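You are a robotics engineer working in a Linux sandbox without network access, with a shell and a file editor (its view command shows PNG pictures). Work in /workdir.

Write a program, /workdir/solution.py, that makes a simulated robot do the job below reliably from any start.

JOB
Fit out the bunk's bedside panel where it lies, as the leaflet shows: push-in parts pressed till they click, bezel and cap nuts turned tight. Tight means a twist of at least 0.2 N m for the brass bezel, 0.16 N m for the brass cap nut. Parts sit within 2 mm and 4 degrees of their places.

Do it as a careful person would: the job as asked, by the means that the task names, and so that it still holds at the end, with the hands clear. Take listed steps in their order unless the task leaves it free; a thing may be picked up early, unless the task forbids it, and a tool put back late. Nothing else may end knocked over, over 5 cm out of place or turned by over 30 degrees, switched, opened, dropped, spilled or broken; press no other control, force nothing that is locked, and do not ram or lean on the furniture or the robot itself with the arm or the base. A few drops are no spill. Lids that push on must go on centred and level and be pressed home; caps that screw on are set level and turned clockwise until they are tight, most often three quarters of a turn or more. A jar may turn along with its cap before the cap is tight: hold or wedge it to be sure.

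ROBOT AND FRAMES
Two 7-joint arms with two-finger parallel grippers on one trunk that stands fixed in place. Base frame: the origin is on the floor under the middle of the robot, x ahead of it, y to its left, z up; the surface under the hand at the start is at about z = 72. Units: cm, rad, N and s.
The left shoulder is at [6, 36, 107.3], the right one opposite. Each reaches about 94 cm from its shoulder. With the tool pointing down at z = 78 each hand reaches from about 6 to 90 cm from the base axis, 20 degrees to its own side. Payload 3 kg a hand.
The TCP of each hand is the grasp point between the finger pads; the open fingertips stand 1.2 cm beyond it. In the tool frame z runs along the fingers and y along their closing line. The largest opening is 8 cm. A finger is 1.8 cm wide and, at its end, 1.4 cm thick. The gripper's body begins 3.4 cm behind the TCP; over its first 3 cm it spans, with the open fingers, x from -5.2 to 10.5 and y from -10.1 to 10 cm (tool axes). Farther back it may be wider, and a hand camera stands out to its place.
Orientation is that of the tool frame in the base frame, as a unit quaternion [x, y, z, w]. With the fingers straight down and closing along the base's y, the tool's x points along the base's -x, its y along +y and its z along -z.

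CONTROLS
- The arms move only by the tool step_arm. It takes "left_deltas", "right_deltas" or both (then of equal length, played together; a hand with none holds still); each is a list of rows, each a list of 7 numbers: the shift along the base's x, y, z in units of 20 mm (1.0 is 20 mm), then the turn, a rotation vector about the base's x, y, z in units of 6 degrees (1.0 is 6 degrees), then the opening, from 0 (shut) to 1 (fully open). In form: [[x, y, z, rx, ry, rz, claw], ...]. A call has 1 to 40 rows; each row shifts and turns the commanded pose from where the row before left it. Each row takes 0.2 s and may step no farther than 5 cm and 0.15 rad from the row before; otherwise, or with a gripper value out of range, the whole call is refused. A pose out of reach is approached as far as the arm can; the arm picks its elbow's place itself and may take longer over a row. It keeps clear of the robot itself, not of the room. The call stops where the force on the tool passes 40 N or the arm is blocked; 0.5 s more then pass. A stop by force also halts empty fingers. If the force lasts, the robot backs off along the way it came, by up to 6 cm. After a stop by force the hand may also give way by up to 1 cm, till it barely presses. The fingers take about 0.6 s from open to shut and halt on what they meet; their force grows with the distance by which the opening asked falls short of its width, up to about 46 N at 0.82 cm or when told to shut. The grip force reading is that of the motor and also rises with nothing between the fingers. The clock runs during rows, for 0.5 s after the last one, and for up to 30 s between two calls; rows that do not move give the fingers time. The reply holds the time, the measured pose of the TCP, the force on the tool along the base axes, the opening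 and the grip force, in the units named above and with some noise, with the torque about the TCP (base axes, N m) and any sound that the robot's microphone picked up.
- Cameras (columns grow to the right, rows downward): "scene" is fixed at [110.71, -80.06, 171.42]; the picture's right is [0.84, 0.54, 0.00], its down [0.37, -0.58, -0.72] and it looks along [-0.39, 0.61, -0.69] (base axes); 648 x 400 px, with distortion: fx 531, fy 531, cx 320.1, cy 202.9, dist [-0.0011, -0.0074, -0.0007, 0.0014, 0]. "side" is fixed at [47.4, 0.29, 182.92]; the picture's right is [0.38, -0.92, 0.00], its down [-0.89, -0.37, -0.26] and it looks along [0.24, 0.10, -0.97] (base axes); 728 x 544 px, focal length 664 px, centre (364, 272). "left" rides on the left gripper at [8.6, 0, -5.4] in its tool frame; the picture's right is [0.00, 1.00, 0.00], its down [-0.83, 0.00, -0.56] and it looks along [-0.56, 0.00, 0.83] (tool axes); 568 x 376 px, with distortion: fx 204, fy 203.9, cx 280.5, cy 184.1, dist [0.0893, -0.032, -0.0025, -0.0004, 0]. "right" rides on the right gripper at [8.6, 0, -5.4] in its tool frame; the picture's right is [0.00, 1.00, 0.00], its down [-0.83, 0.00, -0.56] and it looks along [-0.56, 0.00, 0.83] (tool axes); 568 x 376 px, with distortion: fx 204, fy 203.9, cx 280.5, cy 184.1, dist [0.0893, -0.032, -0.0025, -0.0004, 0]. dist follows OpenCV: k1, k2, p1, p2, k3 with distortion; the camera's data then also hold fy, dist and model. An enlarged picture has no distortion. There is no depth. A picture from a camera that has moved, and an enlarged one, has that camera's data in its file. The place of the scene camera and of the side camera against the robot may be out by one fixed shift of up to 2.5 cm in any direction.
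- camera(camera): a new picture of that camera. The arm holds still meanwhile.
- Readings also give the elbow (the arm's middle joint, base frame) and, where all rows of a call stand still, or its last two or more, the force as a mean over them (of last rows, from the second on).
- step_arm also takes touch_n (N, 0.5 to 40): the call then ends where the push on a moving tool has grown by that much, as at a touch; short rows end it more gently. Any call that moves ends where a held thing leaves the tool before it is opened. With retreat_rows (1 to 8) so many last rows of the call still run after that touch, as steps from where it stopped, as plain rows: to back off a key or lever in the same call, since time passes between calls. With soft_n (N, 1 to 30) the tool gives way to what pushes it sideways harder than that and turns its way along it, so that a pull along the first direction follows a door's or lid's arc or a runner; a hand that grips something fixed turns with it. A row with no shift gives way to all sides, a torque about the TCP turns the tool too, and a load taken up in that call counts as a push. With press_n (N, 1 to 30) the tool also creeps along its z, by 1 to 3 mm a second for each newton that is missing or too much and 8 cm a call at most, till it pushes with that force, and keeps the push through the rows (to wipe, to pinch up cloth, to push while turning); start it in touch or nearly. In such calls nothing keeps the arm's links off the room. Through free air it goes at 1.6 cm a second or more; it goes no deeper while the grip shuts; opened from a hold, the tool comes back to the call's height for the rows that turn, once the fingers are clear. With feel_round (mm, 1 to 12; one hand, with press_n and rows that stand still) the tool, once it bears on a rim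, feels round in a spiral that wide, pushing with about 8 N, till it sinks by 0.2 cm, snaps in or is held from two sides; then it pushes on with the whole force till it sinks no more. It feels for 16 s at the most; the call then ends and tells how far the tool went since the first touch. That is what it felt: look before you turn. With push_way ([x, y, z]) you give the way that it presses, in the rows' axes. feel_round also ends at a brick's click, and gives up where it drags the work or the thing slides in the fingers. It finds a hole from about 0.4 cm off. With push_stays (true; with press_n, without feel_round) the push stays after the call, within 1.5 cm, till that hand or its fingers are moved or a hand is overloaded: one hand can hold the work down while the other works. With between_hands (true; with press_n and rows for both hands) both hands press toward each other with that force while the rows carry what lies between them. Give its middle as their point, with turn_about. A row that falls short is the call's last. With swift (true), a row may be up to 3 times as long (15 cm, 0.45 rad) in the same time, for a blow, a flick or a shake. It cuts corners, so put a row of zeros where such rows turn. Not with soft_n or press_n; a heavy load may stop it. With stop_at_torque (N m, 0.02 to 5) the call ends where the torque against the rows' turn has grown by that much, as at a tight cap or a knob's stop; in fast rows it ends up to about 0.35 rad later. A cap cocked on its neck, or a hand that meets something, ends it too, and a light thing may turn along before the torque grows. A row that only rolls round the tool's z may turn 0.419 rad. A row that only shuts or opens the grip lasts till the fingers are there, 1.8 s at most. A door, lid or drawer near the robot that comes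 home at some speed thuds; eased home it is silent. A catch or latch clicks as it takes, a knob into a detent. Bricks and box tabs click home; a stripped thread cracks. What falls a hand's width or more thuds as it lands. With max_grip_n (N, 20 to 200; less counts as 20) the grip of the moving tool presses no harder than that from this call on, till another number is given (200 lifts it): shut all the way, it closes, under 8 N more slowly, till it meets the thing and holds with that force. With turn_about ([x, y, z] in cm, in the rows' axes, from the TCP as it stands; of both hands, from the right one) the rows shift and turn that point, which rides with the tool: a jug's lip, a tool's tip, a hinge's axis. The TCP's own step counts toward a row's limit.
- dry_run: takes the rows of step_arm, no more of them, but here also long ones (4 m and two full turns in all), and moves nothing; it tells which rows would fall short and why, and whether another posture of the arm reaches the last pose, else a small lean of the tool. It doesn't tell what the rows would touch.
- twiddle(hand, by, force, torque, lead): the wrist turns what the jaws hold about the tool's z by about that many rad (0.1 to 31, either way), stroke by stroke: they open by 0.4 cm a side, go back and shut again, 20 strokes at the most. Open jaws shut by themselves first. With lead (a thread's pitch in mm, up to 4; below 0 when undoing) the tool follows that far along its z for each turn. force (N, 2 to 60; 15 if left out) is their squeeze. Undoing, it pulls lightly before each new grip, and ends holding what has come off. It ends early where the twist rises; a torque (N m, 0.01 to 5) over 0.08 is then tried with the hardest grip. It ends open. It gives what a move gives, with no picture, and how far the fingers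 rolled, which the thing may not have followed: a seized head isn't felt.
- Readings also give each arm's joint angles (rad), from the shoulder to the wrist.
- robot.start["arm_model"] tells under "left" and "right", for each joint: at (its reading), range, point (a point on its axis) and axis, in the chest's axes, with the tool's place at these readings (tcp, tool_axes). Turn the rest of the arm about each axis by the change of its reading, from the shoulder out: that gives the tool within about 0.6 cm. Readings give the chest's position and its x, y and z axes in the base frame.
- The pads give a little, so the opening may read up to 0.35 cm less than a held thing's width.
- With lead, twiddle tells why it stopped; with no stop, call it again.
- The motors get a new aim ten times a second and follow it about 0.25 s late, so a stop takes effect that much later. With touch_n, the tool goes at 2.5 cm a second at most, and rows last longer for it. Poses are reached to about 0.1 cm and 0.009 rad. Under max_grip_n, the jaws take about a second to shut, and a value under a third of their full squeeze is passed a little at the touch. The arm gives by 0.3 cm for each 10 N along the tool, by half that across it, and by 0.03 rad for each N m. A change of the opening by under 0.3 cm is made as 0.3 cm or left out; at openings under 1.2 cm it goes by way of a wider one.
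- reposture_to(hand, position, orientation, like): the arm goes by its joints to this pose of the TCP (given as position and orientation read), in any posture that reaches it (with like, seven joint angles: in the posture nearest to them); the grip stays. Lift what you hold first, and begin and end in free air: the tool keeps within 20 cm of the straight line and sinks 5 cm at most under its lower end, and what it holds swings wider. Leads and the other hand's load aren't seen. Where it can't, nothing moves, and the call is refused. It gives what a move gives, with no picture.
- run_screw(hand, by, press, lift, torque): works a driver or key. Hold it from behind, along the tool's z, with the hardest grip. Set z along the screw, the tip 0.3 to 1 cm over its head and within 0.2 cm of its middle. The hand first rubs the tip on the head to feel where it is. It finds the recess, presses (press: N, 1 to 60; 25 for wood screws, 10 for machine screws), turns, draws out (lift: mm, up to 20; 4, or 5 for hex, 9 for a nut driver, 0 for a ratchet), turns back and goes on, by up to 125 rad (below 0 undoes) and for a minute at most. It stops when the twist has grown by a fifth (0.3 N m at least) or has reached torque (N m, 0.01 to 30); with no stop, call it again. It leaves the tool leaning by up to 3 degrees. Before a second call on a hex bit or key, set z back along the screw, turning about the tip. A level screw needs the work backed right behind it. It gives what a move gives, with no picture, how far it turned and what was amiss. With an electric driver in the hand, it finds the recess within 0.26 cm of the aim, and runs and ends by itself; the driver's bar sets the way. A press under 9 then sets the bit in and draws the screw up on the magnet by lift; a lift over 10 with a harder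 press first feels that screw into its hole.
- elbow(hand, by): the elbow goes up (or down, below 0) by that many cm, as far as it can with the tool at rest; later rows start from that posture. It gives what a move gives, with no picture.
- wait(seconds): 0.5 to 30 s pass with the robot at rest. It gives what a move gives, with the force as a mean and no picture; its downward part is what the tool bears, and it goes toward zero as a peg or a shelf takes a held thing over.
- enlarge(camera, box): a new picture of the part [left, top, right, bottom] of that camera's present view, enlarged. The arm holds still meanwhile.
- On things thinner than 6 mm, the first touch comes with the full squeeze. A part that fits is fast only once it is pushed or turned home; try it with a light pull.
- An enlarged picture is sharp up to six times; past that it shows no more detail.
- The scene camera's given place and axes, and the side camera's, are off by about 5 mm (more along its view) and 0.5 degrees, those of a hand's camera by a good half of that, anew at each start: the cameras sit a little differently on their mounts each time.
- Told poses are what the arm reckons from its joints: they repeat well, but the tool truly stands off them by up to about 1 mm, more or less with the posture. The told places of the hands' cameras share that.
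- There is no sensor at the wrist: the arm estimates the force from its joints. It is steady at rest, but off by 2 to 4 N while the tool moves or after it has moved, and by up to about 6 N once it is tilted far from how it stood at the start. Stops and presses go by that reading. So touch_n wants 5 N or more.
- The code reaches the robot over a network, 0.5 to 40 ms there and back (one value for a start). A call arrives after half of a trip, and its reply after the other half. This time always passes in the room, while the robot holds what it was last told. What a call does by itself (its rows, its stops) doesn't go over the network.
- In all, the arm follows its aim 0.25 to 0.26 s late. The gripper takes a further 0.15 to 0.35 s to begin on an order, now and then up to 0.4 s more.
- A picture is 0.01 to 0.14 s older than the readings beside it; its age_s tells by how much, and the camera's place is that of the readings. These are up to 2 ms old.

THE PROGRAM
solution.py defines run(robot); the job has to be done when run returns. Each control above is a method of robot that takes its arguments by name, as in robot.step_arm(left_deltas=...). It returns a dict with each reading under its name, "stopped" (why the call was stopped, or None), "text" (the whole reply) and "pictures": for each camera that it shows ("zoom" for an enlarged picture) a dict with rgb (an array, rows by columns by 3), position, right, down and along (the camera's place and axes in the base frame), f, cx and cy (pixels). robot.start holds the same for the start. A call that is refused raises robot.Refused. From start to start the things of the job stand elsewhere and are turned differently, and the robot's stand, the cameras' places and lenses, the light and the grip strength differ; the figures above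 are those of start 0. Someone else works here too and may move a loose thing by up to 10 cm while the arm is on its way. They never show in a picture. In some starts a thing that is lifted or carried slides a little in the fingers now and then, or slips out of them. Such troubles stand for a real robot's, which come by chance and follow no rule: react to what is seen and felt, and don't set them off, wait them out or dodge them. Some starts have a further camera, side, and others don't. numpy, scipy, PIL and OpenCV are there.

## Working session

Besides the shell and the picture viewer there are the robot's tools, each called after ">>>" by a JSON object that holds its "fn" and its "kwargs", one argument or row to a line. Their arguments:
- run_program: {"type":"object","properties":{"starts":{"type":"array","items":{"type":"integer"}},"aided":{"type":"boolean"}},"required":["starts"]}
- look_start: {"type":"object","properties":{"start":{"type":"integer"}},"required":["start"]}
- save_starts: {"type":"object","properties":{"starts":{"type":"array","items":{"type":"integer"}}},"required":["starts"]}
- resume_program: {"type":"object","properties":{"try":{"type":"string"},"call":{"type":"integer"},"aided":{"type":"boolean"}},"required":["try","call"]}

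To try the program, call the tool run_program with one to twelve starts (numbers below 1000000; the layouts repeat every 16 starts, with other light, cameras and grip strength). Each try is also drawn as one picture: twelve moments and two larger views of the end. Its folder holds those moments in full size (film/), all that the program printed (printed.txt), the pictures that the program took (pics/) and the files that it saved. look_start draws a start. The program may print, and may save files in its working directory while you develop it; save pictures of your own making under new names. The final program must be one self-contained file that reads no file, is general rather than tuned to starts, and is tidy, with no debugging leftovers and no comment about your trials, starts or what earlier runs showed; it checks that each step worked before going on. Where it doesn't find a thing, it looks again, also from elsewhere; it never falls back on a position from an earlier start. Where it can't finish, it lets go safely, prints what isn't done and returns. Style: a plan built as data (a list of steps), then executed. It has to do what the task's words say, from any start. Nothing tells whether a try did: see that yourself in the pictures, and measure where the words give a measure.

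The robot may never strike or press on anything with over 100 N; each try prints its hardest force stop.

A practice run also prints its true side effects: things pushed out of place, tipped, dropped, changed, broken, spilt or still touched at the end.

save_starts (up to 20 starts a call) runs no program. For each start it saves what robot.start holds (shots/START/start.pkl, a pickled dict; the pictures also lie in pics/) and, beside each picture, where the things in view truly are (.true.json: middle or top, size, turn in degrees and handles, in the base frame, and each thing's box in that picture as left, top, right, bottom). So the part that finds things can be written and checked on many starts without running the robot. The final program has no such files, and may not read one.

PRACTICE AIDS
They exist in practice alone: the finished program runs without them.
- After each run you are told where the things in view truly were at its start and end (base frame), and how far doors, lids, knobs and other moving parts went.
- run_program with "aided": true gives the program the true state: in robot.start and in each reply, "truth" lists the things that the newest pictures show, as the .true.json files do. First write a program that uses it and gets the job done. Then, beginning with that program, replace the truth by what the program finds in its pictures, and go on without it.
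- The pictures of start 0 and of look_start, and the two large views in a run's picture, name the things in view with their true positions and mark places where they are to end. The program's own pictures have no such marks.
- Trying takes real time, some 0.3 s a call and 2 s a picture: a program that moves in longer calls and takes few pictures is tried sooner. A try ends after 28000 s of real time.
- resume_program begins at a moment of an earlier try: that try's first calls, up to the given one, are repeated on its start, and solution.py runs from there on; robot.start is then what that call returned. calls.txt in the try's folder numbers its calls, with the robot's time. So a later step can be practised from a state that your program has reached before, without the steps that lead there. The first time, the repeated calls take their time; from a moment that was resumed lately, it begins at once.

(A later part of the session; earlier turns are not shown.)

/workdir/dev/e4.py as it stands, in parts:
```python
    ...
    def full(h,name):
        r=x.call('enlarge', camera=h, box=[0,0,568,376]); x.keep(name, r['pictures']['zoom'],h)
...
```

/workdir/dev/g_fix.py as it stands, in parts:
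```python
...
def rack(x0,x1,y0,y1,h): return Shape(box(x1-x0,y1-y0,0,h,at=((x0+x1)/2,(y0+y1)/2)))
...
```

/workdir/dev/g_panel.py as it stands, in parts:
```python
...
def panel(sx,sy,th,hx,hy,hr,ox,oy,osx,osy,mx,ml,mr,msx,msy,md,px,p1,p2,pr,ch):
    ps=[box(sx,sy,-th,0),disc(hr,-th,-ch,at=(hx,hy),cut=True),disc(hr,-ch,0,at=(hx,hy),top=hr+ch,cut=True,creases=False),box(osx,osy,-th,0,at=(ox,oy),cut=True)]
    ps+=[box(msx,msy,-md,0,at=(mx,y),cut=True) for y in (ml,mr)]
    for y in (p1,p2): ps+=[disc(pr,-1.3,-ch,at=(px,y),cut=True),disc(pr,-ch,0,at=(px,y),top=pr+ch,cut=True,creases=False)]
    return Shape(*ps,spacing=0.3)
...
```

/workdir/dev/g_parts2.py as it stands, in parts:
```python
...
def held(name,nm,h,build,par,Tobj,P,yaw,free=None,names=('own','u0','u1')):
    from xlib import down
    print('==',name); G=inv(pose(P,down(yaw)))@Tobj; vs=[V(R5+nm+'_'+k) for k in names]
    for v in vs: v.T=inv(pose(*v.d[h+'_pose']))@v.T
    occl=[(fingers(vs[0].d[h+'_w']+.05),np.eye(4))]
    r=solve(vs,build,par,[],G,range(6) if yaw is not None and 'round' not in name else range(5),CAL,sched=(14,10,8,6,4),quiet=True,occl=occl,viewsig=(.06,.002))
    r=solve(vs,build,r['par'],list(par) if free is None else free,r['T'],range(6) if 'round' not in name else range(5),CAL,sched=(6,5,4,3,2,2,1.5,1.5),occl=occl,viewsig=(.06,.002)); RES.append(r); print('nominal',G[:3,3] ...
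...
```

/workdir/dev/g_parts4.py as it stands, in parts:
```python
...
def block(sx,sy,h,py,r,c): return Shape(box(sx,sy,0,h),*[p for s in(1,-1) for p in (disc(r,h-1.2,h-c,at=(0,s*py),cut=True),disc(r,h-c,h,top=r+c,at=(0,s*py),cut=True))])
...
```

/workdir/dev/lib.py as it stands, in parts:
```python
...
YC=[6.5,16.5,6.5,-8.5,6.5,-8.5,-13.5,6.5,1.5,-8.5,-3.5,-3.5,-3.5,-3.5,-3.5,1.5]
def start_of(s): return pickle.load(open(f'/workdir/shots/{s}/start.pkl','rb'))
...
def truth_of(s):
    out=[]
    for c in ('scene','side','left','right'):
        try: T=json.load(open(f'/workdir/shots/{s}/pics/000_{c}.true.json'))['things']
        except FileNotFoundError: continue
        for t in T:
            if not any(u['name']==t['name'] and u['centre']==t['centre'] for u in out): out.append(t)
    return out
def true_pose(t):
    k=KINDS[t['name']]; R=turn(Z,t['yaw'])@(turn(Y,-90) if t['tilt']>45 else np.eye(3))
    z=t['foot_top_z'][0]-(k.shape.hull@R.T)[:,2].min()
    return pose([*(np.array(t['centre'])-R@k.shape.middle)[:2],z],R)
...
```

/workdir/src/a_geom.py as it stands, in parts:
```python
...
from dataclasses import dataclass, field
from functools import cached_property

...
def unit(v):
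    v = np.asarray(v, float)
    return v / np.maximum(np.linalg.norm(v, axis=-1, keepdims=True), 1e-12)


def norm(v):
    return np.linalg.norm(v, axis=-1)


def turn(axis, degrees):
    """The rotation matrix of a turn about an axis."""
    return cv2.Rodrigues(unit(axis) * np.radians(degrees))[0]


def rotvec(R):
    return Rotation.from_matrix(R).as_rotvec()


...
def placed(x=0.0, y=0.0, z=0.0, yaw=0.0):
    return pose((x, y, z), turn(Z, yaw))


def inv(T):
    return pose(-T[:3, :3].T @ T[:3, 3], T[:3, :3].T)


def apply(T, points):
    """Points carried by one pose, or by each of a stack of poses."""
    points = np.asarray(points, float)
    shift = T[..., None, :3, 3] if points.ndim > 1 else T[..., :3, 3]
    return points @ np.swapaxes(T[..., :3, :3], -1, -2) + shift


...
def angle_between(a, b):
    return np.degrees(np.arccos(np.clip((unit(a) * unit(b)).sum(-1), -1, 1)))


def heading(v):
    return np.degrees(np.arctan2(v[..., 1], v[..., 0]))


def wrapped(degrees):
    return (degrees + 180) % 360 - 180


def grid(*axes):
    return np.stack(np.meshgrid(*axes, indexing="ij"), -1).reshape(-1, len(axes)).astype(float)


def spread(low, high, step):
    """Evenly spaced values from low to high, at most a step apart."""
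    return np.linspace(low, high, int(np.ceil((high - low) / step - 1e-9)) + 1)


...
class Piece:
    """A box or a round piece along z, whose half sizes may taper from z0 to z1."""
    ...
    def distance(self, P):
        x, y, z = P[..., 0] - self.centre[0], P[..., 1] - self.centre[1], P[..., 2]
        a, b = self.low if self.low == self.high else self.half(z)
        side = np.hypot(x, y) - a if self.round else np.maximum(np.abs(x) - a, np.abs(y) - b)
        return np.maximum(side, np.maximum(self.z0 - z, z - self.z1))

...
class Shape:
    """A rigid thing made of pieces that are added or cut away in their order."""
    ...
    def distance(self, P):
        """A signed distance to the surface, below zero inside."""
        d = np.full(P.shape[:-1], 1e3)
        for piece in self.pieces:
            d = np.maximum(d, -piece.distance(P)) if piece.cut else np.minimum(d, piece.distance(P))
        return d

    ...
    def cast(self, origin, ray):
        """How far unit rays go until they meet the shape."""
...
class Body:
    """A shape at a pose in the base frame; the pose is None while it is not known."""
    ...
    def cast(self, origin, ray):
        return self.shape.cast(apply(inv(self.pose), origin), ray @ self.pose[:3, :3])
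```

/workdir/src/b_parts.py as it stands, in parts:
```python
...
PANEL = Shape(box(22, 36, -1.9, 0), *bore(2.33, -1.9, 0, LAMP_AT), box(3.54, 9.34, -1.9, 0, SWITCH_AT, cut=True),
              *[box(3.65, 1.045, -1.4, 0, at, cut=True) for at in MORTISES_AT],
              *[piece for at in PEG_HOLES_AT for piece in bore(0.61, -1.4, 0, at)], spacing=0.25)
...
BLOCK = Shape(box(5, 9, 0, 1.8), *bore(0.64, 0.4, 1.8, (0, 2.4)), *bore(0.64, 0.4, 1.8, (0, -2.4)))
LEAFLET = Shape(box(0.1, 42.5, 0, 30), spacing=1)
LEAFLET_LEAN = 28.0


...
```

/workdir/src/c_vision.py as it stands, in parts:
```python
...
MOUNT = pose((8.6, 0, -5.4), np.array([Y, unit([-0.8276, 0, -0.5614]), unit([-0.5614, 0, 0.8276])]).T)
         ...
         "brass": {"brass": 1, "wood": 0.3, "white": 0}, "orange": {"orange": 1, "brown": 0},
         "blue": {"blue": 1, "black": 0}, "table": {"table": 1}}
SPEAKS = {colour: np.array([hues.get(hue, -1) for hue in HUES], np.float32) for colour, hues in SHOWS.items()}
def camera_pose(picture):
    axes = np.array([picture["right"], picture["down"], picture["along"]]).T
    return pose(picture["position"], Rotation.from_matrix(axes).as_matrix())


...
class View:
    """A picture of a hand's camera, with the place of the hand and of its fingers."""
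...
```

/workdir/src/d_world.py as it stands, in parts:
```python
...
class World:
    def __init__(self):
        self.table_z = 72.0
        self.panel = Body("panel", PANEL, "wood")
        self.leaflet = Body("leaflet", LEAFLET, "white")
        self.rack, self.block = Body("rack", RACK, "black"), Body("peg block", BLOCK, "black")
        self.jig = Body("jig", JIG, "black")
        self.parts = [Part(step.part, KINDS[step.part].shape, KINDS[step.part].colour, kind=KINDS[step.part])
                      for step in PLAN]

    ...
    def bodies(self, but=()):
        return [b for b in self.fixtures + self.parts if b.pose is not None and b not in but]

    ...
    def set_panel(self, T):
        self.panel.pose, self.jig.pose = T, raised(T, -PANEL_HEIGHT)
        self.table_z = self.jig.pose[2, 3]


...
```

View /tmp/a.png

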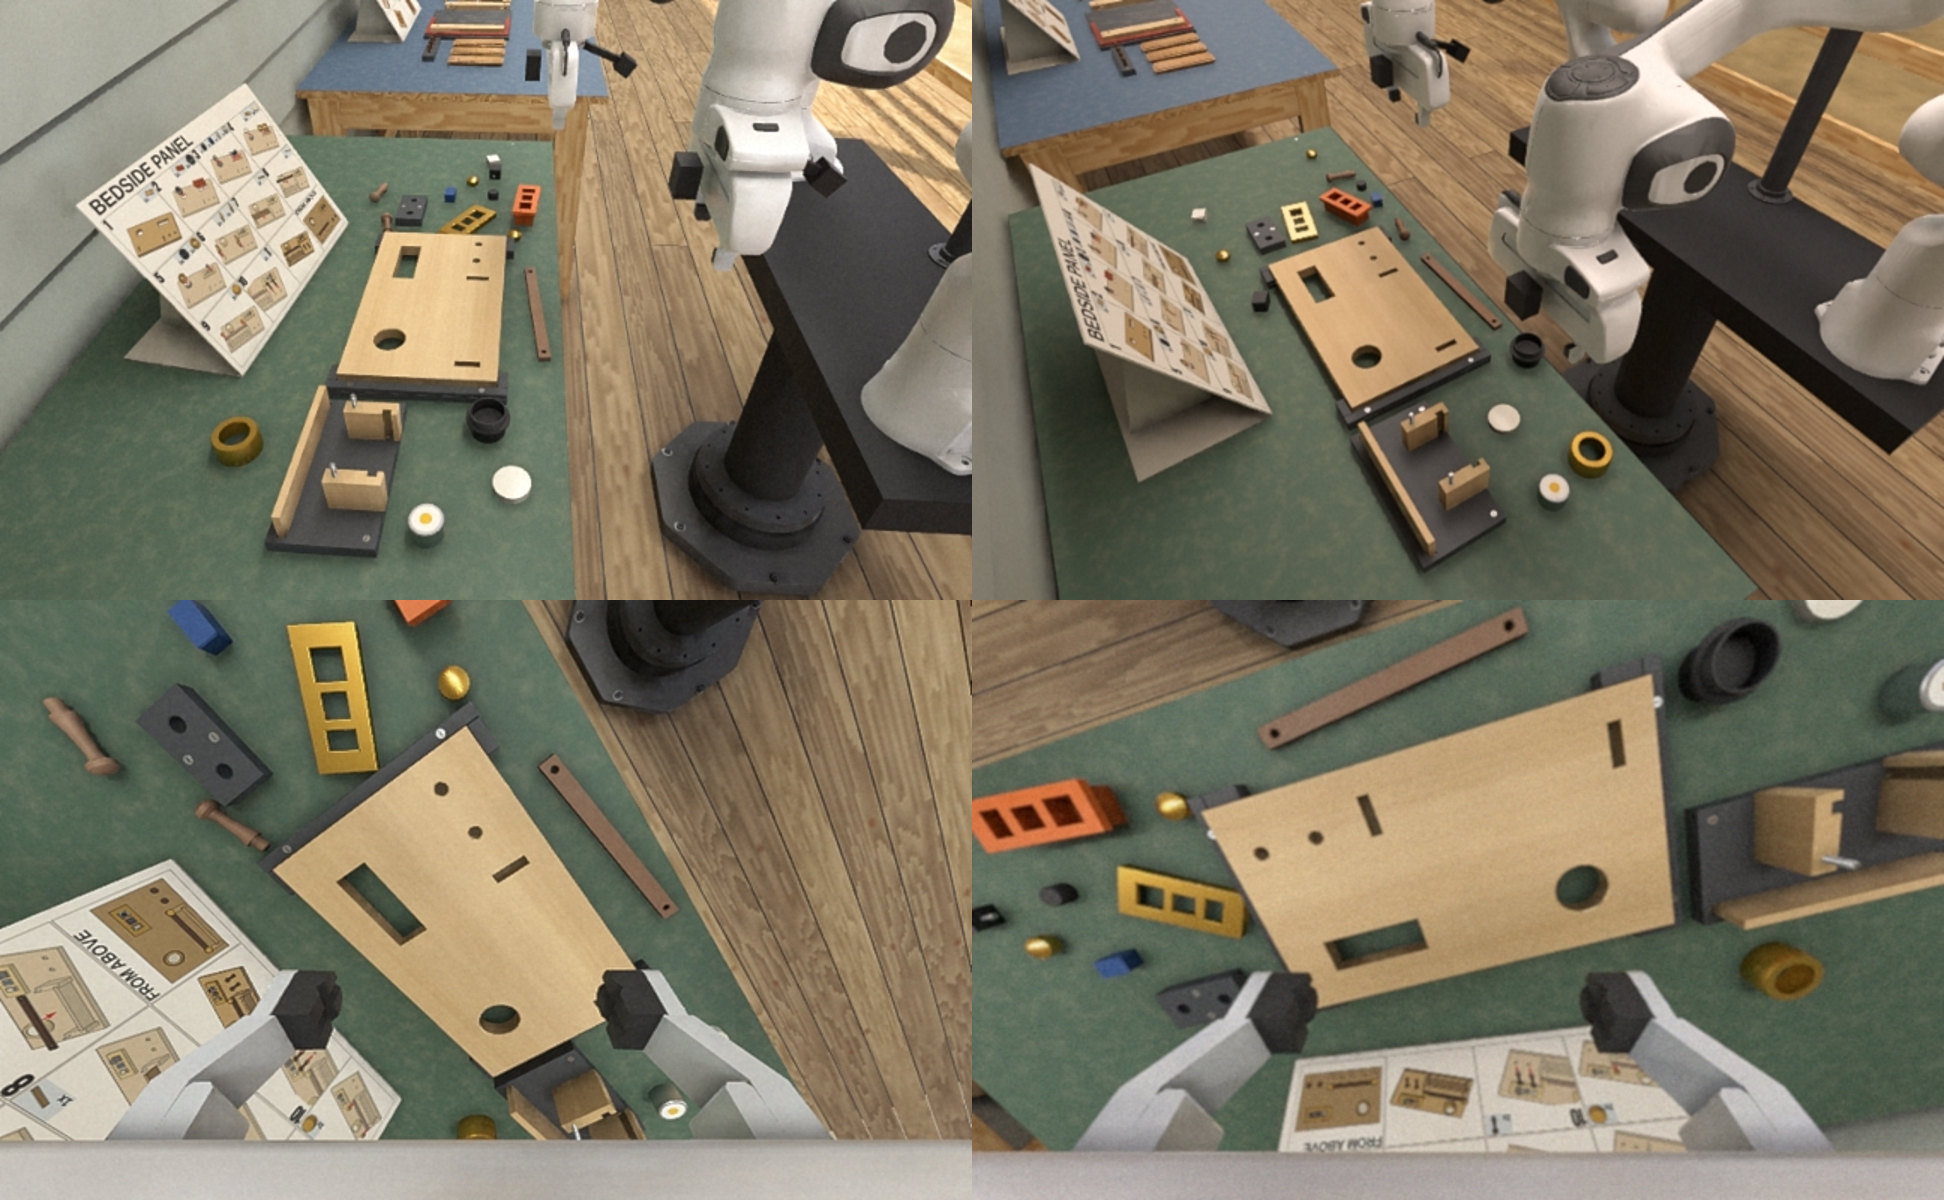

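```bash
cd /workdir && python - <<'E'
import re
p='src/b_parts.py'; s=open(p).read()
s=s.replace('''LEAFLET = Shape(box(0.1, 42.5, 0, 30), spacing=1)
LEAFLET_LEAN = 28.0
''','''LEAFLET = Shape(Piece(False, (14.1, 0), 0, 26.5, (14.1, 21.25), (0.05, 21.25)), spacing=1)
''')
open(p,'w').write(s)
p='src/c_vision.py'; s=open(p).read()
s=s.replace('''"blue": {"blue": 1, "black": 0}, "table": {"table": 1}}''','''"blue": {"blue": 1, "black": 0}, "table": {"table": 1},
         "panel": {"wood": 1, "white": 0.3, "brown": 0.3, "brass": 0},
         "paper": {"white": 1, "wood": 0.5, "black": 0.5, "brown": 0.3, "brass": 0.3}}''')
open(p,'w').write(s)
p='src/d_world.py'; s=open(p).read()
s=s.replace('Body("panel", PANEL, "wood")','Body("panel", PANEL, "panel")').replace('Body("leaflet", LEAFLET, "white")','Body("leaflet", LEAFLET, "paper")')
open(p,'w').write(s)
E
cat > src/e_arm.py <<'E'


# ----------------------------------------------------------------- the arms

DOWN = np.diag([-1.0, 1.0, -1.0])
UPPER_ARM, FOREARM, FOREARM_BEND, WRIST_OFFSET, HAND_LENGTH = 32.66, 39.28, 0.212, 8.8, 20.7
ROLL_MIDDLE, ROLL_RANGE = -0.785, 2.862
OPEN = 8.0


class Trouble(Exception):
    """Something did not go as it was meant to."""


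def pointing(p, yaw, tilt=0.0):
    """A pose with the fingers down; a tilt above zero lowers the camera's side."""
    return pose(p, turn(Z, yaw) @ turn(Y, -tilt) @ DOWN)


def lean_of(tools):
    return angle_between(tools[..., :3, 2], -Z)


def swing_and_yaw(tool):
    """An orientation as a yaw that is followed by a swing, given as a rotation vector."""
    swing = unit(np.cross(-Z, tool[:3, 2])) * np.radians(lean_of(tool))
    return swing, heading(-Rotation.from_rotvec(-swing).apply(tool[:3, 0]))


def dot(a, b):
    return (a * b).sum(-1, keepdims=True)


@dataclass
class Posture:
    """The arm with its elbow up."""
    slack: np.ndarray   # what is left of its reach
    twist: np.ndarray   # joint 5
    bend: np.ndarray    # joint 6
    roll: np.ndarray    # joint 7, from the middle of its range
    wrist: np.ndarray

    @property
    def cost(self):
        room = ROLL_RANGE - abs(self.roll)
        possible = (self.slack > 0.35) & (self.slack < 45) & (room > 0.25) & (self.bend > 0.2) & (abs(self.twist) < 1.9)
        strain = (np.clip(1 - self.slack / 2, 0, 1) + np.clip(1 - room / 0.7, 0, 1)
                  + 3 * np.clip(0.5 - self.bend, 0, 1) + 2 * np.clip(abs(self.twist) - 1.3, 0, 1))
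        return np.where(possible, strain, np.inf)


class Arm:
    def __init__(self, robot, readings, name):
        self.robot, self.readings, self.name = robot, readings, name
        self.side = 1 if name == "left" else -1
        self.shoulder = np.add(readings["chest position"], (6, 36 * self.side, 0))
        self.lens = robot.start["pictures"][name]
        self.told_offset = self.pose[:3, 3] - (camera_pose(self.lens) @ inv(MOUNT))[:3, 3]
        self.mount, self.table_rgb = MOUNT.copy(), None
        self.asked, self.parked = OPEN, False
        self.held, self.grip = None, None  # the part in the hand, and its pose in the tool's frame

    def call(self, control, **arguments):
        reply = getattr(self.robot, control)(**arguments)
        self.readings.update(reply)
        if self.held:
            self.held.pose = self.pose @ self.grip
        return reply

    def read(self, name):
        return np.array(self.readings[f"{self.name}_{name}"], float)

    @property
    def pose(self):
        return pose(self.read("position"), Rotation.from_quat(self.read("orientation")).as_matrix())

    @property
    def opening(self):
        return float(self.read("gripper_width"))

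    def posture(self, tools):
        x, z = tools[..., :3, 0], tools[..., :3, 2]
        flange = tools[..., :3, 3] - HAND_LENGTH * z - self.shoulder
        forearm = unit(flange * [1, 1, 0])
        for _ in range(6):
            offset = unit(forearm - dot(forearm, z) * z)
            wrist = flange - WRIST_OFFSET * offset
            reach, out = norm(wrist)[..., None], unit(wrist * [1, 1, 0])
            cosine = (FOREARM ** 2 + reach ** 2 - UPPER_ARM ** 2) / (2 * FOREARM * reach)
            slope = np.arcsin(wrist[..., 2:] / reach) - np.arccos(np.clip(cosine, -1, 1)) - FOREARM_BEND
            forearm = np.cos(slope) * out + np.sin(slope) * Z
        level = np.cross(Z, out)
        twist = np.arctan2(dot(z, level), dot(z, np.cross(level, forearm)))
        roll = -self.side * np.arctan2(dot(x, np.cross(offset, z)), -dot(x, offset))
        roll = np.radians(wrapped(np.degrees(roll - ROLL_MIDDLE)))
        return Posture(UPPER_ARM + FOREARM - reach[..., 0], twist[..., 0], np.radians(angle_between(forearm, z)),
                       roll[..., 0], wrist + self.shoulder)

    def way(self, start, goal, stride=3.5):
        """Poses that lead from one pose to another, with the yaw going the way that the wrist allows."""
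        (swing0, yaw0), (swing1, yaw1) = swing_and_yaw(start), swing_and_yaw(goal)
        ends = np.array([start, goal])
        bearings, rolls = heading(ends[:, :3, 3] - self.shoulder), np.degrees(self.posture(ends).roll)
        foreseen = bearings[1] - bearings[0] + self.side * (rolls[1] - rolls[0])
        spin = foreseen + wrapped(yaw1 - yaw0 - foreseen)
        shift, angle = goal[:3, 3] - start[:3, 3], norm(swing1 - swing0) + np.radians(abs(spin))
        rows = int(np.ceil(max(norm(shift) / stride, angle / 0.14, 1)))
        return [pose(start[:3, 3] + t * shift, Rotation.from_rotvec(swing0 + t * (swing1 - swing0)).as_matrix()
                     @ turn(Z, yaw0 + t * spin) @ DOWN) for t in np.arange(1, rows + 1) / rows]

    def follow(self, poses, opening=None, **options):
        """Moves through poses, one to a row, and gives the robot's reply."""
        self.asked, self.parked = self.asked if opening is None else opening, False
        rows = [[*(b[:3, 3] - a[:3, 3]) / 2, *np.degrees(rotvec(b[:3, :3] @ a[:3, :3].T)) / 6, self.asked / OPEN]
                for a, b in zip([self.pose, *poses], poses)]
        for i in range(0, len(rows), 40):
            reply = self.call("step_arm", **{f"{self.name}_deltas": np.array(rows[i:i + 40]).tolist()}, **options)
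            if reply["stopped"]:
                break
        return reply

    def go(self, goal, opening=None, stride=2.0, rest=1, **options):
        """Moves in a straight line."""
        return self.follow(self.way(self.pose, goal, stride) + [goal] * rest, opening, **options)

    def stay(self, rows, opening=None, **options):
        return self.follow([self.pose] * rows, opening, **options)

    def picture(self, box):
        box = [int(round(edge)) for edge in box]
        return View(self.robot.enlarge(camera=self.name, box=box)["pictures"]["zoom"], self)

    def wide(self):
        return self.picture([0, 0, *self.lens["rgb"].shape[1::-1]])

    def zoom(self, points, margin=0.5):
        """An enlarged picture that holds the points and so many centimetres around them."""
        lens, size = self.lens, np.array(self.lens["rgb"].shape[1::-1])
        P = apply(inv(self.pose @ self.mount), points)
        depth = np.maximum(P[:, 2:], 1.0)
        flat = np.clip(P[:, :2] / depth, -1.3, 1.3)
        r2, (k1, k2) = np.minimum(dot(flat, flat), 2.5), lens["dist"][:2]
        uv = flat * (1 + k1 * r2 + k2 * r2 ** 2) * lens["f"] + [lens["cx"], lens["cy"]]
        reach = margin * lens["f"] / depth
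        low, high = np.clip((uv - reach).min(0), 0, size), np.clip((uv + reach).max(0), 0, size)
        half = size / 2 * np.clip(((high - low) / size).max(), 1 / 6, 1)
        middle = np.clip((low + high) / 2, half, size - half)
        return self.picture([*middle - half, *middle + half])
E
cat > dev/t_post.py <<'E'
from lib import *
D=start_of(0); print([k for k in D.keys()])
rb=SimpleNamespace(start=D); A={h:Arm(rb,dict(D),h) for h in ('left','right')}
errs=[]
for f in sorted(glob.glob('/workdir/runs/00[3456]*/*.pkl')):
    d=pickle.load(open(f,'rb'))
    if 'cam' not in d or d['cam'] not in A: continue
    h=d['cam']; T=pose(*d[h+'_pose']); q=np.array(d[h+'_q']); P=A[h].posture(T)
    s=-A[h].side
    errs.append([P.twist-q[4],P.twist+q[4],P.bend-q[5],P.roll+ROLL_MIDDLE-q[6],q[2],q[4],P.slack,q[3],A[h].side])
errs=np.array(errs); i=np.argsort(-abs(errs[:,5]))[:14]; print(errs[i]); print(len(errs), np.percentile(abs(errs[:,2:4]),[50,90,100],axis=0))
print(errs[np.argsort(errs[:,6])[:6]])
E
cd dev && python t_post.py
```

```text
['stopped', 'text', 'clock', 'left_position', 'left_orientation', 'left_contact_force', 'left_wrist_torque', 'left_gripper_width', 'left_grasp_force', 'left_joint angles', 'left_elbow', 'right_position', 'right_orientation', 'right_contact_force', 'right_wrist_torque', 'right_gripper_width', 'right_grasp_force', 'right_joint angles', 'right_elbow', 'chest position', 'chest axes', 'pictures', 'arm_model']
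[[-1.802 -0.042  0.028 -0.023  0.227  0.88  21.443  2.066  1.   ]
 [-1.802 -0.042  0.027 -0.021  0.227  0.88  21.471  2.066  1.   ]
 [-1.802 -0.042  0.028 -0.023  0.229  0.88  21.455  2.066  1.   ]
 [-1.802 -0.042  0.027 -0.021  0.229  0.88  21.462  2.066  1.   ]
 [-1.802 -0.042  0.027 -0.021  0.229  0.88  21.453  2.066  1.   ]
 [-1.802 -0.042  0.027 -0.021  0.229  0.88  21.462  2.066  1.   ]
 [-1.8   -0.044  0.026 -0.021  0.229  0.878 21.46   2.066  1.   ]
 [-1.801 -0.045  0.03  -0.024  0.229  0.878 21.436  2.066  1.   ]
 [-1.8   -0.044  0.028 -0.023  0.229  0.878 21.455  2.066  1.   ]
 [-1.8   -0.044  0.027 -0.021  0.229  0.878 21.459  2.066  1.   ]
 [-1.744  0.008 -0.005  0.005 -0.068  0.876 24.275  2.169  1.   ]
 [-1.745  0.007 -0.004  0.006 -0.066  0.876 24.256  2.168  1.   ]
 [-1.744  0.008 -0.006  0.006 -0.066  0.876 24.266  2.169  1.   ]
 [-1.744  0.008 -0.005  0.005 -0.068  0.876 24.266  2.169  1.   ]]
191 [[0.006 0.037]
 [0.044 0.198]
 [0.174 0.384]]
[[ 0.154 -0.09   0.016 -0.034  0.182 -0.122 -0.01   0.504 -1.   ]
 [-0.026  0.026  0.001  0.004 -0.026  0.026 -0.002  0.469 -1.   ]
 [ 0.471 -0.387 -0.05  -0.071  0.443 -0.429  0.022  0.449  1.   ]
 [ 0.258 -0.342 -0.057 -0.066  0.393 -0.3    0.032  0.422  1.   ]
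 [ 0.016 -0.016 -0.002 -0.002  0.016 -0.016  0.033  0.525  1.   ]
 [ 0.453 -0.333 -0.055 -0.061  0.38  -0.393  0.036  0.447  1.   ]]
```

```bash
cd /workdir && sed -i 's/from functools import cached_property/from functools import cache, cached_property/' src/a_geom.py && cat > src/f_planner.py <<'E'


# -------------------------------------------------------- room for the hand

def ring(r, z):
    return np.array([turn(Z, a) @ (r, 0, z) for a in range(0, 360, 30)])


FINGER_POINTS = np.vstack([grid([-0.9, 0, 0.9], [0, 0.72, 1.45], [1.2]),
                           grid([-0.9, 0.9], [0, 0.72, 1.45], [0.3, -0.6]),
                           grid([-1.1, 0, 1.1], [2.05], [-1.4]), grid([-1.2, 0, 1.2], [1.2, 2.0, 2.7], [-2.3])])
BODY_POINTS = np.vstack([grid([-2, 0, 2], spread(-10, 10, 1.7), [-3.45]),
                         grid([-2.2, 2.2], spread(-10, 10, 2), [-7, -10.5]),
                         grid([-5.2, -3.6], [-1.5, 0, 1.5], [-4.2, -6.3, -8.5]),
                         *[grid([x], [-1.3, 0, 1.3], [z]) for x, z in ((9.64, -4.7), (7.56, -6.1), (11.04, -6.77))],
                         [(4.5, 0, -8.3), (6.5, 0, -7.3)], ring(4.6, -11), ring(4.6, -13.5), ring(8.5, -17)])
CELL, MAP_CORNER, MAP_CELLS = 0.1, np.array([30.0, -85.0]), np.array([1000, 1700])


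def finger_points(tools, widths, gaps):
    """Points around the room that the fingers sweep between a width and a wider gap."""
    half = np.where(FINGER_POINTS[:, 1] > 0.3, np.reshape(gaps, (-1, 1)), np.reshape(widths, (-1, 1))) / 2
    one = FINGER_POINTS + half[..., None] * Y
    return apply(tools, np.concatenate([one, one * [1, -1, 1]], 1))


def cells_of(P):
    return np.clip(np.rint((P[..., :2] - MAP_CORNER) / CELL).astype(int), 0, MAP_CELLS - 1)


@cache
def tops_of(shape, packed_pose):
    """The cells that a shape covers and its height over each."""
    body = Body("", shape, "", np.frombuffer(packed_pose).reshape(4, 4))
    cells = cells_of(apply(body.pose, shape.corners))
    rows, columns = (np.arange(low, high + 1) for low, high in zip(cells.min(0), cells.max(0)))
    spots = grid(rows, columns, [0]) * CELL + [*MAP_CORNER, 150]
    tops = 150 - body.cast(spots, np.tile(-Z, (len(spots), 1)))
    return np.ix_(rows, columns), tops.reshape(len(rows), len(columns))


class Heights:
    """How high things stand over each spot, with narrow and wide margins around them."""

    def __init__(self, world, but=()):
        self.floor = world.table_z
        self.exact = np.full(MAP_CELLS, self.floor, np.float32)
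        for body in world.bodies(but):
            window, tops = tops_of(body.shape, body.pose.tobytes())
            self.exact[window] = np.maximum(self.exact[window], tops)
        self.tight, self.roomy, self.wide = (cv2.dilate(self.exact, np.ones((n, n), np.uint8)) for n in (3, 15, 121))

    @staticmethod
    def over(tops, P):
        cells = cells_of(P)
        return P[..., 2] - tops[cells[..., 0], cells[..., 1]]

    def room(self, arm, tools, widths, gaps):
        """How far each tool could sink before it comes too near to something, and what crowding costs."""
        fingers, body = finger_points(tools, widths, gaps), apply(tools, BODY_POINTS)
        tips = self.over(self.tight, fingers).min(1)
        room = np.min([tips - 0.1, self.over(self.roomy, body).min(1) - 0.45,
                       self.over(self.wide, arm.posture(tools).wrist) - 9], 0)
        beside = self.over(self.roomy, fingers).min(1) < np.minimum(tips, 0.3) - 0.1
        return room, 0.8 * beside + 0.5 * np.clip(1 - room / 0.2, 0, 1)

    def hidden(self, tools, spot):
        """Whether something stands between the hand's camera and a spot."""
        eyes = apply(tools, MOUNT[:3, 3])[:, None]
        return self.over(self.tight, spot + spread(0.15, 0.9, 0.07)[:, None] * (eyes - spot)).min(1) < 0

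    def cruise(self, arm, way):
        """The height at which the TCP has to go for the hand and what it holds to clear all along a way."""
        tools = np.array(way)
        points = [finger_points(tools, 0, OPEN), finger_points(tools, 0, arm.opening), apply(tools, BODY_POINTS)]
        if arm.held:
            points.append(apply(tools @ arm.grip, arm.held.shape.hull))
        P = np.concatenate(points, 1)
        near = cv2.dilate(self.roomy, np.ones((21, 21), np.uint8))
        room = np.minimum(self.over(near, P).min(1) - 1.2, P[..., 2].min(1) - self.floor - 4.3)
        return np.where(room < 0, tools[:, 2, 3] - room, 0).max()


# ------------------------------------------------------------------- grasps

@dataclass
class Grasps:
    tools: np.ndarray   # in the part's frame
    widths: np.ndarray
    gaps: np.ndarray    # the opening with which the fingers come and go
    costs: np.ndarray


def pinch_grasps(shape, axis, points, web=None):
    """The grasps that close along one axis of a shape, from all round that axis."""
    first = np.roll(axis, 1)
    tools = np.array([pose(p, np.array([np.cross(y, z), y, z]).T) for p in points for y in (axis, -axis)
                      for z in (turn(axis, a) @ first for a in range(0, 360, 15))])
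    pad = grid(spread(-0.85, 0.85, 0.3), [0], spread(-0.55, 1.15, 0.3))
    start, lines = 1.0 if web else OPEN / 2, np.repeat(tools[:, :3, 1], len(pad), 0)
    faces = np.array([start - shape.cast(apply(tools, pad + side * start * Y).reshape(-1, 3), -side * lines)
                      for side in (1, -1)]).reshape(2, len(tools), len(pad))
    faces = np.maximum(faces, -99)
    outer = faces.max(2)
    widths = outer.sum(0)
    tools[:, :3, 3] += tools[:, :3, 1] * (outer[0] - outer[1])[:, None] / 2
    touches = (faces > outer[..., None] - 0.06).all(0)
    spots = np.where(touches[..., None], pad, 0).sum(1) / np.maximum(touches.sum(1), 1)[:, None]
    hold = np.where(touches, norm(pad - spots[:, None]), 0).sum(1) / len(pad)
    span = np.where(touches, norm(pad - spots[:, None]), 0).max(1)
    gaps = np.minimum(widths + web if web else np.full(len(tools), np.ptp(shape.hull @ axis) + 1.0), OPEN)
    own = np.array([apply(inv(tool), shape.hull) for tool in tools])
    in_finger = (np.abs(own) * Y + own * [1, 0, 1]) - widths[:, None, None] / 2 * Y
    fouls = (PALM.distance(own).min(1) < 0.25) | (norm(own - MOUNT[:3, 3]).min(1) < 3.0)
    for link, T in FINGER[1:]:
        fouls |= link.distance(apply(inv(T), in_finger)).min(1) < 0
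    if web:
        fouls |= shape.distance(finger_points(tools, gaps, gaps)).min(1) < 0
    sound = (widths > 0.4) & (widths < OPEN - 0.7) & (span > 0.22) & (touches.sum(1) >= 3) & ~fouls
    lever = norm(np.cross(shape.middle - apply(tools, spots[:, None])[:, 0], tools[:, :3, 1]))
    unseen = np.maximum(own[..., 0].max(1) - 8.5, 0)
    costs = 0.5 / (0.25 + span) + 0.05 / (0.03 + hold) + 0.15 * lever + 0.6 * unseen + 3.0 * bool(web)
    return [values[sound] for values in (tools, widths, gaps, costs)]


@cache
def grasps_of(kind):
    pinches = [pinch_grasps(kind.shape, *pinch) for pinch in kind.pinches]
    return Grasps(*(np.concatenate(values) for values in zip(*pinches)))


# ---------------------------------------------------------- planning a move

SPINS = np.array([placed(yaw=yaw) for yaw in range(0, 360, 15)])
SPOTS = grid([-9.0, -1.5, 9.0], [-16, -8, 0.5, 8, 16])
MOVE_COST = 4.0


@dataclass
class Place:
    """Where a part lies or can be put."""
    pose: np.ndarray
    cost: float = 0.0
    host: Body = None       # what it is put on or into
    travel: float = 0.0     # how far it goes into that
    step: Step = None       # the step of the plan, if this is its seat

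    def poses(self, kind):
        """The poses that all come to the same here."""
        alike = [pose(R=R) for R in kind.alike] if self.step else []
        return self.pose @ (SPINS if kind.round else np.array([np.eye(4), *alike]))


@dataclass
class Move:
    arm: Arm
    grasp: np.ndarray   # the tool's pose in the part's frame
    width: float
    gap: float
    place: Place
    goal: np.ndarray    # the part's pose there
    cost: float


def rate(arm, kind, place, heights):
    """For each grasp: what it costs to hold a part so at a place, and the tool's pose for that."""
    grasps, step = grasps_of(kind), place.step
    tools = place.poses(kind)[:, None] @ grasps.tools
    leans = lean_of(tools)
    most = 61 if step is None else 1 if step.how == "screw" else 46
    k, g = np.nonzero((leans < most) & (abs(tools[..., 2, 1]) < 0.2))
    strain = arm.posture(tools[k, g]).cost
    k, g, strain = (values[np.isfinite(strain)] for values in (k, g, strain))
    costs = np.full(leans.shape, np.inf)
    if len(k):
        room, crowding = heights.room(arm, tools[k, g], grasps.widths[g], grasps.gaps[g])
        spare = step.travel - step.hold if step and step.hold else 0
        camera_low = np.maximum(-tools[k, g, 2, 0], 0)
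        foot = apply(place.pose, kind.shape.middle) if step is None else place.pose[:3, 3] + step.travel * Z
        blind = heights.hidden(raised_all(tools[k, g], place.travel + 2.0), foot + 0.3 * Z)
        sight = (0.07 * leans[k, g] + 4 * camera_low + 3 * blind if step
                 else 0.015 * leans[k, g] + 0.5 * camera_low + 1.5 * blind)
        costs[k, g] = np.where(room < -spare, np.inf, strain + crowding + sight + (room < 0) * (1 - 0.5 * room))
    best = costs.argmin(0), np.arange(len(grasps.tools))
    return costs[best], tools[best]


def raised_all(poses, dz):
    return pose(dz * Z) @ poses


def stations(world, part, heights, rests):
    """The places on the panel, and in the peg block, where a part can be put down to be gripped anew."""
    kind, places = part.kind, []
    for rest, spot in itertools.product(rests, SPOTS):
        hull = apply(rest, kind.shape.hull)
        feet = hull[hull[:, 2] < 0.06]
        if np.ptp(feet[:, :2], axis=0).max() < 0.4 * hull[:, 2].max() and not abs(rest[2, 2]) < 0.3:
            continue
        for yaw in [0] if kind.round and abs(rest[2, 2]) > 0.99 else range(0, 360, 30):
            T = world.panel.pose @ placed(*spot, 0, yaw)
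            borne = (np.abs(heights.over(heights.exact, apply(T, feet))) < 0.1).mean()
            if borne > 0.95 and heights.over(heights.roomy, apply(T, hull)).min() > -0.05:
                places.append(Place(T @ rest, 1.5 * (kind.round and abs(rest[2, 2]) < 0.9), world.panel))
    if part.name == "peg":
        places += [Place(world.block.pose @ placed(0, y, 0.4), 0.0, world.block, 1.4) for y in (-2.4, 2.4)]
    return places


def plan_move(world, arms, part, step, shunned=()):
    """The first move of the cheapest series of moves that brings a part to its seat."""
    kind, heights, grasps = part.kind, Heights(world, [part]), grasps_of(part.kind)
    seat = Place(world.panel.pose @ step.seat, 0.0, world.panel, step.travel, step)
    near = [rest for rest in kind.rests if rest[2, 2] > 0.99 or rest[2, :3] @ part.pose[2, :3] > 0.9
            or kind.round and abs(rest[2, 2] - part.pose[2, 2]) < 0.2]
    picks, pick_tools = map(np.array, zip(*(rate(arm, kind, Place(part.pose), heights) for arm in arms)))
    for arm, tool in shunned:
        same = np.abs(pick_tools[arms.index(arm)] - tool).max((1, 2)) < 0.3
        picks[arms.index(arm), same] += 3.0
    move = None
    for rests, enough in (([], 9.5), (near, 40.0), (kind.rests, np.inf)):
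        places = [seat, *stations(world, part, heights, rests)] if rests else [seat]
        rated = [[rate(arm, kind, place, heights) for arm in arms] for place in places]
        holds = np.array([[costs for costs, _ in row] for row in rated])
        rest_of_way = np.r_[0, np.full(len(places) - 1, np.inf)]
        for _ in range(4):
            onward = holds + (rest_of_way + [place.cost for place in places])[:, None, None] + grasps.costs + MOVE_COST
            rest_of_way[1:] = (holds[1:] + onward.min(0)).min((1, 2))
        totals = picks + onward
        i, a, g = np.unravel_index(totals.argmin(), totals.shape)
        if np.isfinite(totals.min()):
            grasp = inv(part.pose) @ pick_tools[a, g]
            goal = rated[i][a][1][g] @ inv(grasp)
            move = Move(arms[a], grasp, grasps.widths[g], grasps.gaps[g], places[i], goal, totals.min())
            if move.cost < enough:
                break
    return move
E
cat > dev/t_plan.py <<'E'
from lib import *
def true_world(s):
    w=World(); yc=YC[s]
    w.set_panel(placed(72,yc,75.15)); w.rack.pose=placed(78.25,yc+32,72); w.block.pose=placed(80,yc-29.5,72)
    w.leaflet.pose=placed(96,yc,72)
    T=truth_of(s)
    for p in w.parts:
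        t=[t for t in T if t['name']==p.name]
        if t: p.pose=true_pose(t[0]); T.remove(t[0])
    return w
def arms_of(s):
    D=start_of(s); rb=SimpleNamespace(start=D); rd=dict(D); return [Arm(rb,rd,h) for h in ('left','right')]
def describe(m,p):
    a=p.pose@m.grasp; b=m.goal@m.grasp
    f=lambda T:f"{np.round(T[:3,3],1)} yaw{swing_and_yaw(T)[1]:.0f} tilt{-np.degrees(np.arcsin(T[2,0])):.0f} slack{m.arm.posture(T).slack:.1f}"
    return f"{m.arm.name[0]} g{np.round(m.grasp[:3,3],2)} w{m.width:.2f} | {f(a)} -> {'SEAT' if m.place.step else m.place.host.name} {f(b)} cost {m.cost:.1f}"
if __name__=='__main__':
  for k,v in KINDS.items():
    t=time.time(); g=grasps_of(v)
    if len(sys.argv)<3: print(k,len(g.tools),np.round(np.percentile(g.costs,[0,50,100]),1),np.unique(np.round(g.widths,1)),round(time.time()-t,1))
  rnd=np.random.default_rng(1)
  for s in map(int,sys.argv[1:]):
    w=true_world(s); arms=arms_of(s); print('START',s)
    for p in w.parts:
        if p.name=='peg':
            for _ in range(200):
                T=placed(rnd.uniform(56,88),YC[s]-rnd.uniform(22,45),72,rnd.uniform(0,360))@p.kind.rests[0]; H=Heights(w)
                if H.over(H.roomy,apply(T,p.shape.hull)).min()>-0.02 and norm(T[:2,3]-[6,-36])<84: p.pose=T; break
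    for p,st in zip(w.parts,PLAN):
        if p.pose is None: print('no pose',p.name); continue
        for i in range(5):
            t=time.time(); m=plan_move(w,arms,p,st)
            if m is None: print('  NO PLAN',p.name,p.pose[:3,3]); break
            print(' ',p.name[-12:].ljust(12),describe(m,p),f'{time.time()-t:.1f}s'); p.pose=m.goal
            if m.place.step: break
        p.pose=w.panel.pose@st.seat; p.fitted=True
E
cd dev && python t_plan.py 0
```

```text
light can 340 [0.6 1.8 2.3] [4.6 4.7 5.7] 0.1
lamp module 624 [0.4 0.7 2.1] [2.7 4. ] 0.1
opal lens 386 [0.9 1.4 2.2] [4.6] 0.0
brass bezel 240 [0.4 0.6 1.2] [5.8] 0.0
dimmer knob 602 [0.5 1.1 2.2] [1.5 2.2] 0.0
brass cap nut 588 [0.9 1.3 2.2] [1.8 2.4 2.5] 0.1
peg 402 [0.9 1.8 2.6] [1.1 1.2 1.3 2.2 6.6] 0.1
rocker insert 3396 [0.4 0.7 2.3] [1.6 2.4 2.9] 0.3
charging insert 3452 [0.4 0.7 1.9] [2.  2.9] 0.3
dimmer insert 2372 [0.4 0.6 2.2] [2.4 2.8 3.9] 0.3
mounting frame 358 [0.5 0.9 4. ] [1.2 3.4 3.5 4.4] 0.2
switch cover 326 [0.6 0.9 4.8] [1.6 5.2] 0.1
left ledge bracket 314 [0.4 0.6 1.1] [1.8 6.5] 0.1
right ledge bracket 314 [0.4 0.6 1.1] [1.8 6.5] 0.1
ledge board 202 [0.6 1.3 3.6] [1. 5.] 0.1
book bar 422 [0.5 1.9 7.4] [1.  1.8] 0.1
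START 0
  unting frame r g[1.5 0.  4.3] w4.40 | [ 63.3 -18.3  76.3] yaw-85 tilt-0 slack19.8 -> SEAT [77.5 -4.  76.8] yaw90 tilt-0 slack1.7 cost 6.0 0.0s
  light can    l g[0.  0.  4.1] w4.70 | [67.7 53.1 76.1] yaw20 tilt0 slack15.7 -> SEAT [77.  17.  76.8] yaw15 tilt0 slack6.5 cost 5.6 0.1s
  NO PLAN rocker insert [90.136 -8.898 72.8  ]
  rging insert r g[0.9  0.   1.45] w2.00 | [ 56.7 -28.8  73.9] yaw-45 tilt-15 slack24.1 -> panel [63.  -9.5 77.1] yaw-60 tilt-15 slack15.9 cost 15.7 3.9s
  rging insert r g[0.9 0.  3.3] w2.00 | [ 63.9 -11.1  77.1] yaw120 tilt45 slack11.5 -> SEAT [77.5 -3.2 77.2] yaw-90 tilt-45 slack4.1 cost 10.8 3.5s
  immer insert r g[0.9 0.  3.3] w2.40 | [ 86.3 -23.4  74.1] yaw33 tilt30 slack4.6 -> panel [63.  -8.6 78.4] yaw90 tilt-60 slack4.3 cost 12.3 2.7s
  immer insert r g[0.  0.  3.3] w2.40 | [63.  -9.5 78.4] yaw180 tilt-0 slack17.3 -> SEAT [77.5 -5.4 77.2] yaw90 tilt-0 slack2.3 cost 5.2 0.1s
  lamp module  l g[0.3  0.52 3.1 ] w4.00 | [89.6 36.6 75.1] yaw-2 tilt15 slack0.7 -> SEAT [77.5 17.3 77.4] yaw-150 tilt15 slack2.2 cost 10.3 0.5s
  switch cover r g[ 1.5  -0.    1.55] w5.20 | [ 65.5 -36.1  73.6] yaw92 tilt-0 slack19.6 -> SEAT [77.5 -4.  76.7] yaw90 tilt-0 slack1.7 cost 6.0 0.0s
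  opal lens    l g[-0.16  0.58  1.7 ] w4.58 | [59.2 42.6 73.7] yaw1 tilt0 slack25.3 -> SEAT [77.  16.4 78. ] yaw-90 tilt0 slack6.5 cost 7.3 0.1s
  dimmer knob  r g[-0.58 -0.16  1.7 ] w2.20 | [ 57.2 -36.8  73.7] yaw131 tilt-0 slack27.6 -> SEAT [77.5 -6.  78.6] yaw90 tilt-0 slack2.7 cost 5.8 0.1s
  brass bezel  l g[0.  0.  1.8] w5.80 | [58.5 33.9 73.8] yaw59 tilt0 slack26.4 -> SEAT [77.  17.  77.2] yaw-90 tilt0 slack6.6 cost 5.9 0.1s
  edge bracket l g[0.  0.  4.5] w6.50 | [75.9 43.5 78.4] yaw-90 tilt0 slack9.9 -> SEAT [65.2 21.5 79.6] yaw-90 tilt0 slack19.3 cost 4.6 0.0s
  edge bracket l g[0.  0.  4.5] w6.50 | [75.9 33.5 78.4] yaw-90 tilt0 slack10.2 -> SEAT [65.2  1.5 79.6] yaw-90 tilt0 slack11.8 cost 4.6 0.0s
  ledge board  l g[-2.5  0.   3.5] w1.00 | [83.4 41.  75.9] yaw-90 tilt0 slack2.4 -> SEAT [63.2 14.  78.6] yaw-90 tilt0 slack18.8 cost 4.8 0.0s
  NO PLAN book bar [56.7  7.1 72. ]
  rass cap nut r g[0.  0.  1.7] w2.50 | [ 85.6 -29.9  73.7] yaw133 tilt-15 slack2.4 -> panel [63.  -9.5 76.9] yaw30 tilt-15 slack11.7 cost 10.7 0.5s
  rass cap nut l g[0.  0.  1.7] w2.50 | [63.  -9.5 76.9] yaw30 tilt0 slack7.1 -> SEAT [67.2 21.5 82.9] yaw15 tilt0 slack17.7 cost 5.1 0.1s
  rass cap nut l g[0.  0.  1.7] w2.50 | [55.3 -9.9 73.7] yaw-82 tilt0 slack12.0 -> SEAT [67.2  1.5 82.9] yaw15 tilt0 slack10.3 cost 5.1 0.1s
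  peg          r g[0.7 0.  4. ] w1.23 | [ 72.  -37.9  73.7] yaw-128 tilt-42 slack14.8 -> SEAT [65.8 -4.2 77.8] yaw90 tilt45 slack13.8 cost 12.7 1.1s
  peg          r g[0.7 0.  4. ] w1.23 | [ 57.5 -32.7  73.7] yaw14 tilt-42 slack11.8 -> SEAT [65.8 -9.2 77.8] yaw90 tilt45 slack15.1 cost 12.4 1.0s
```

```bash
cd /workdir/dev && python - <<'E'
from t_plan import *
for t in truth_of(0):
    if 'bar' in t['name'] or 'rocker' in t['name'] or 'board' in t['name']: print(t)
for s in range(16):
    out=[]
    for t in truth_of(s):
        c=np.array(t['centre'][:2]); d=[norm(c-[6,y]) for y in (36,-36)]; sh=36 if d[0]<d[1] else -36
        if min(d)>80.5: out.append(f"{t['name'].split()[-1] if 'insert' not in t['name'] else t['name'].split()[0]} {min(d):.1f} rel{wrapped(t['yaw']-heading(c-[6,sh])):.0f}")
    print(s,out)
E
```

```text
{'name': 'ledge board', 'centre': [83.4, 38.5, 74.9], 'size': [19.3, 1.0, 5.0], 'yaw': -90.0, 'tilt': 0, 'foot_top_z': [72.4, 77.4], 'box': [451, 143, 483, 191]}
{'name': 'book bar', 'centre': [56.7, 7.1, 72.5], 'size': [22.4, 1.8, 1.0], 'yaw': 81.0, 'tilt': 0, 'foot_top_z': [72.0, 73.0], 'box': [296, 181, 356, 229]}
{'name': 'rocker insert', 'centre': [88.7, -9.1, 72.8], 'size': [1.6, 2.4, 2.9], 'yaw': 8.0, 'tilt': 90, 'foot_top_z': [72.0, 73.6], 'box': [400, 289, 417, 305]}
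0 ['module 84.2 rel118', 'rocker 87.0 rel-10', 'dimmer 82.5 rel24']
1 ['bezel 87.7 rel22']
2 ['rocker 83.8 rel114', 'dimmer 87.1 rel136', 'knob 81.7 rel87', 'nut 81.7 rel89']
3 ['rocker 87.3 rel-2', 'dimmer 82.2 rel-160', 'knob 81.8 rel-83']
4 []
5 ['can 88.0 rel45', 'nut 84.9 rel172']
6 ['rocker 85.9 rel-98', 'dimmer 81.3 rel55', 'nut 83.2 rel-128']
7 ['lens 84.5 rel-49']
8 ['bezel 87.5 rel8', 'dimmer 81.5 rel-146', 'nut 86.5 rel-156']
9 ['lens 86.5 rel-168', 'charging 86.9 rel-144']
10 ['dimmer 83.0 rel52']
11 []
12 ['charging 83.1 rel103', 'nut 84.1 rel-39']
13 ['cover 85.6 rel174']
14 ['lens 86.8 rel-46', 'charging 83.5 rel54']
15 ['cover 85.0 rel99']
```

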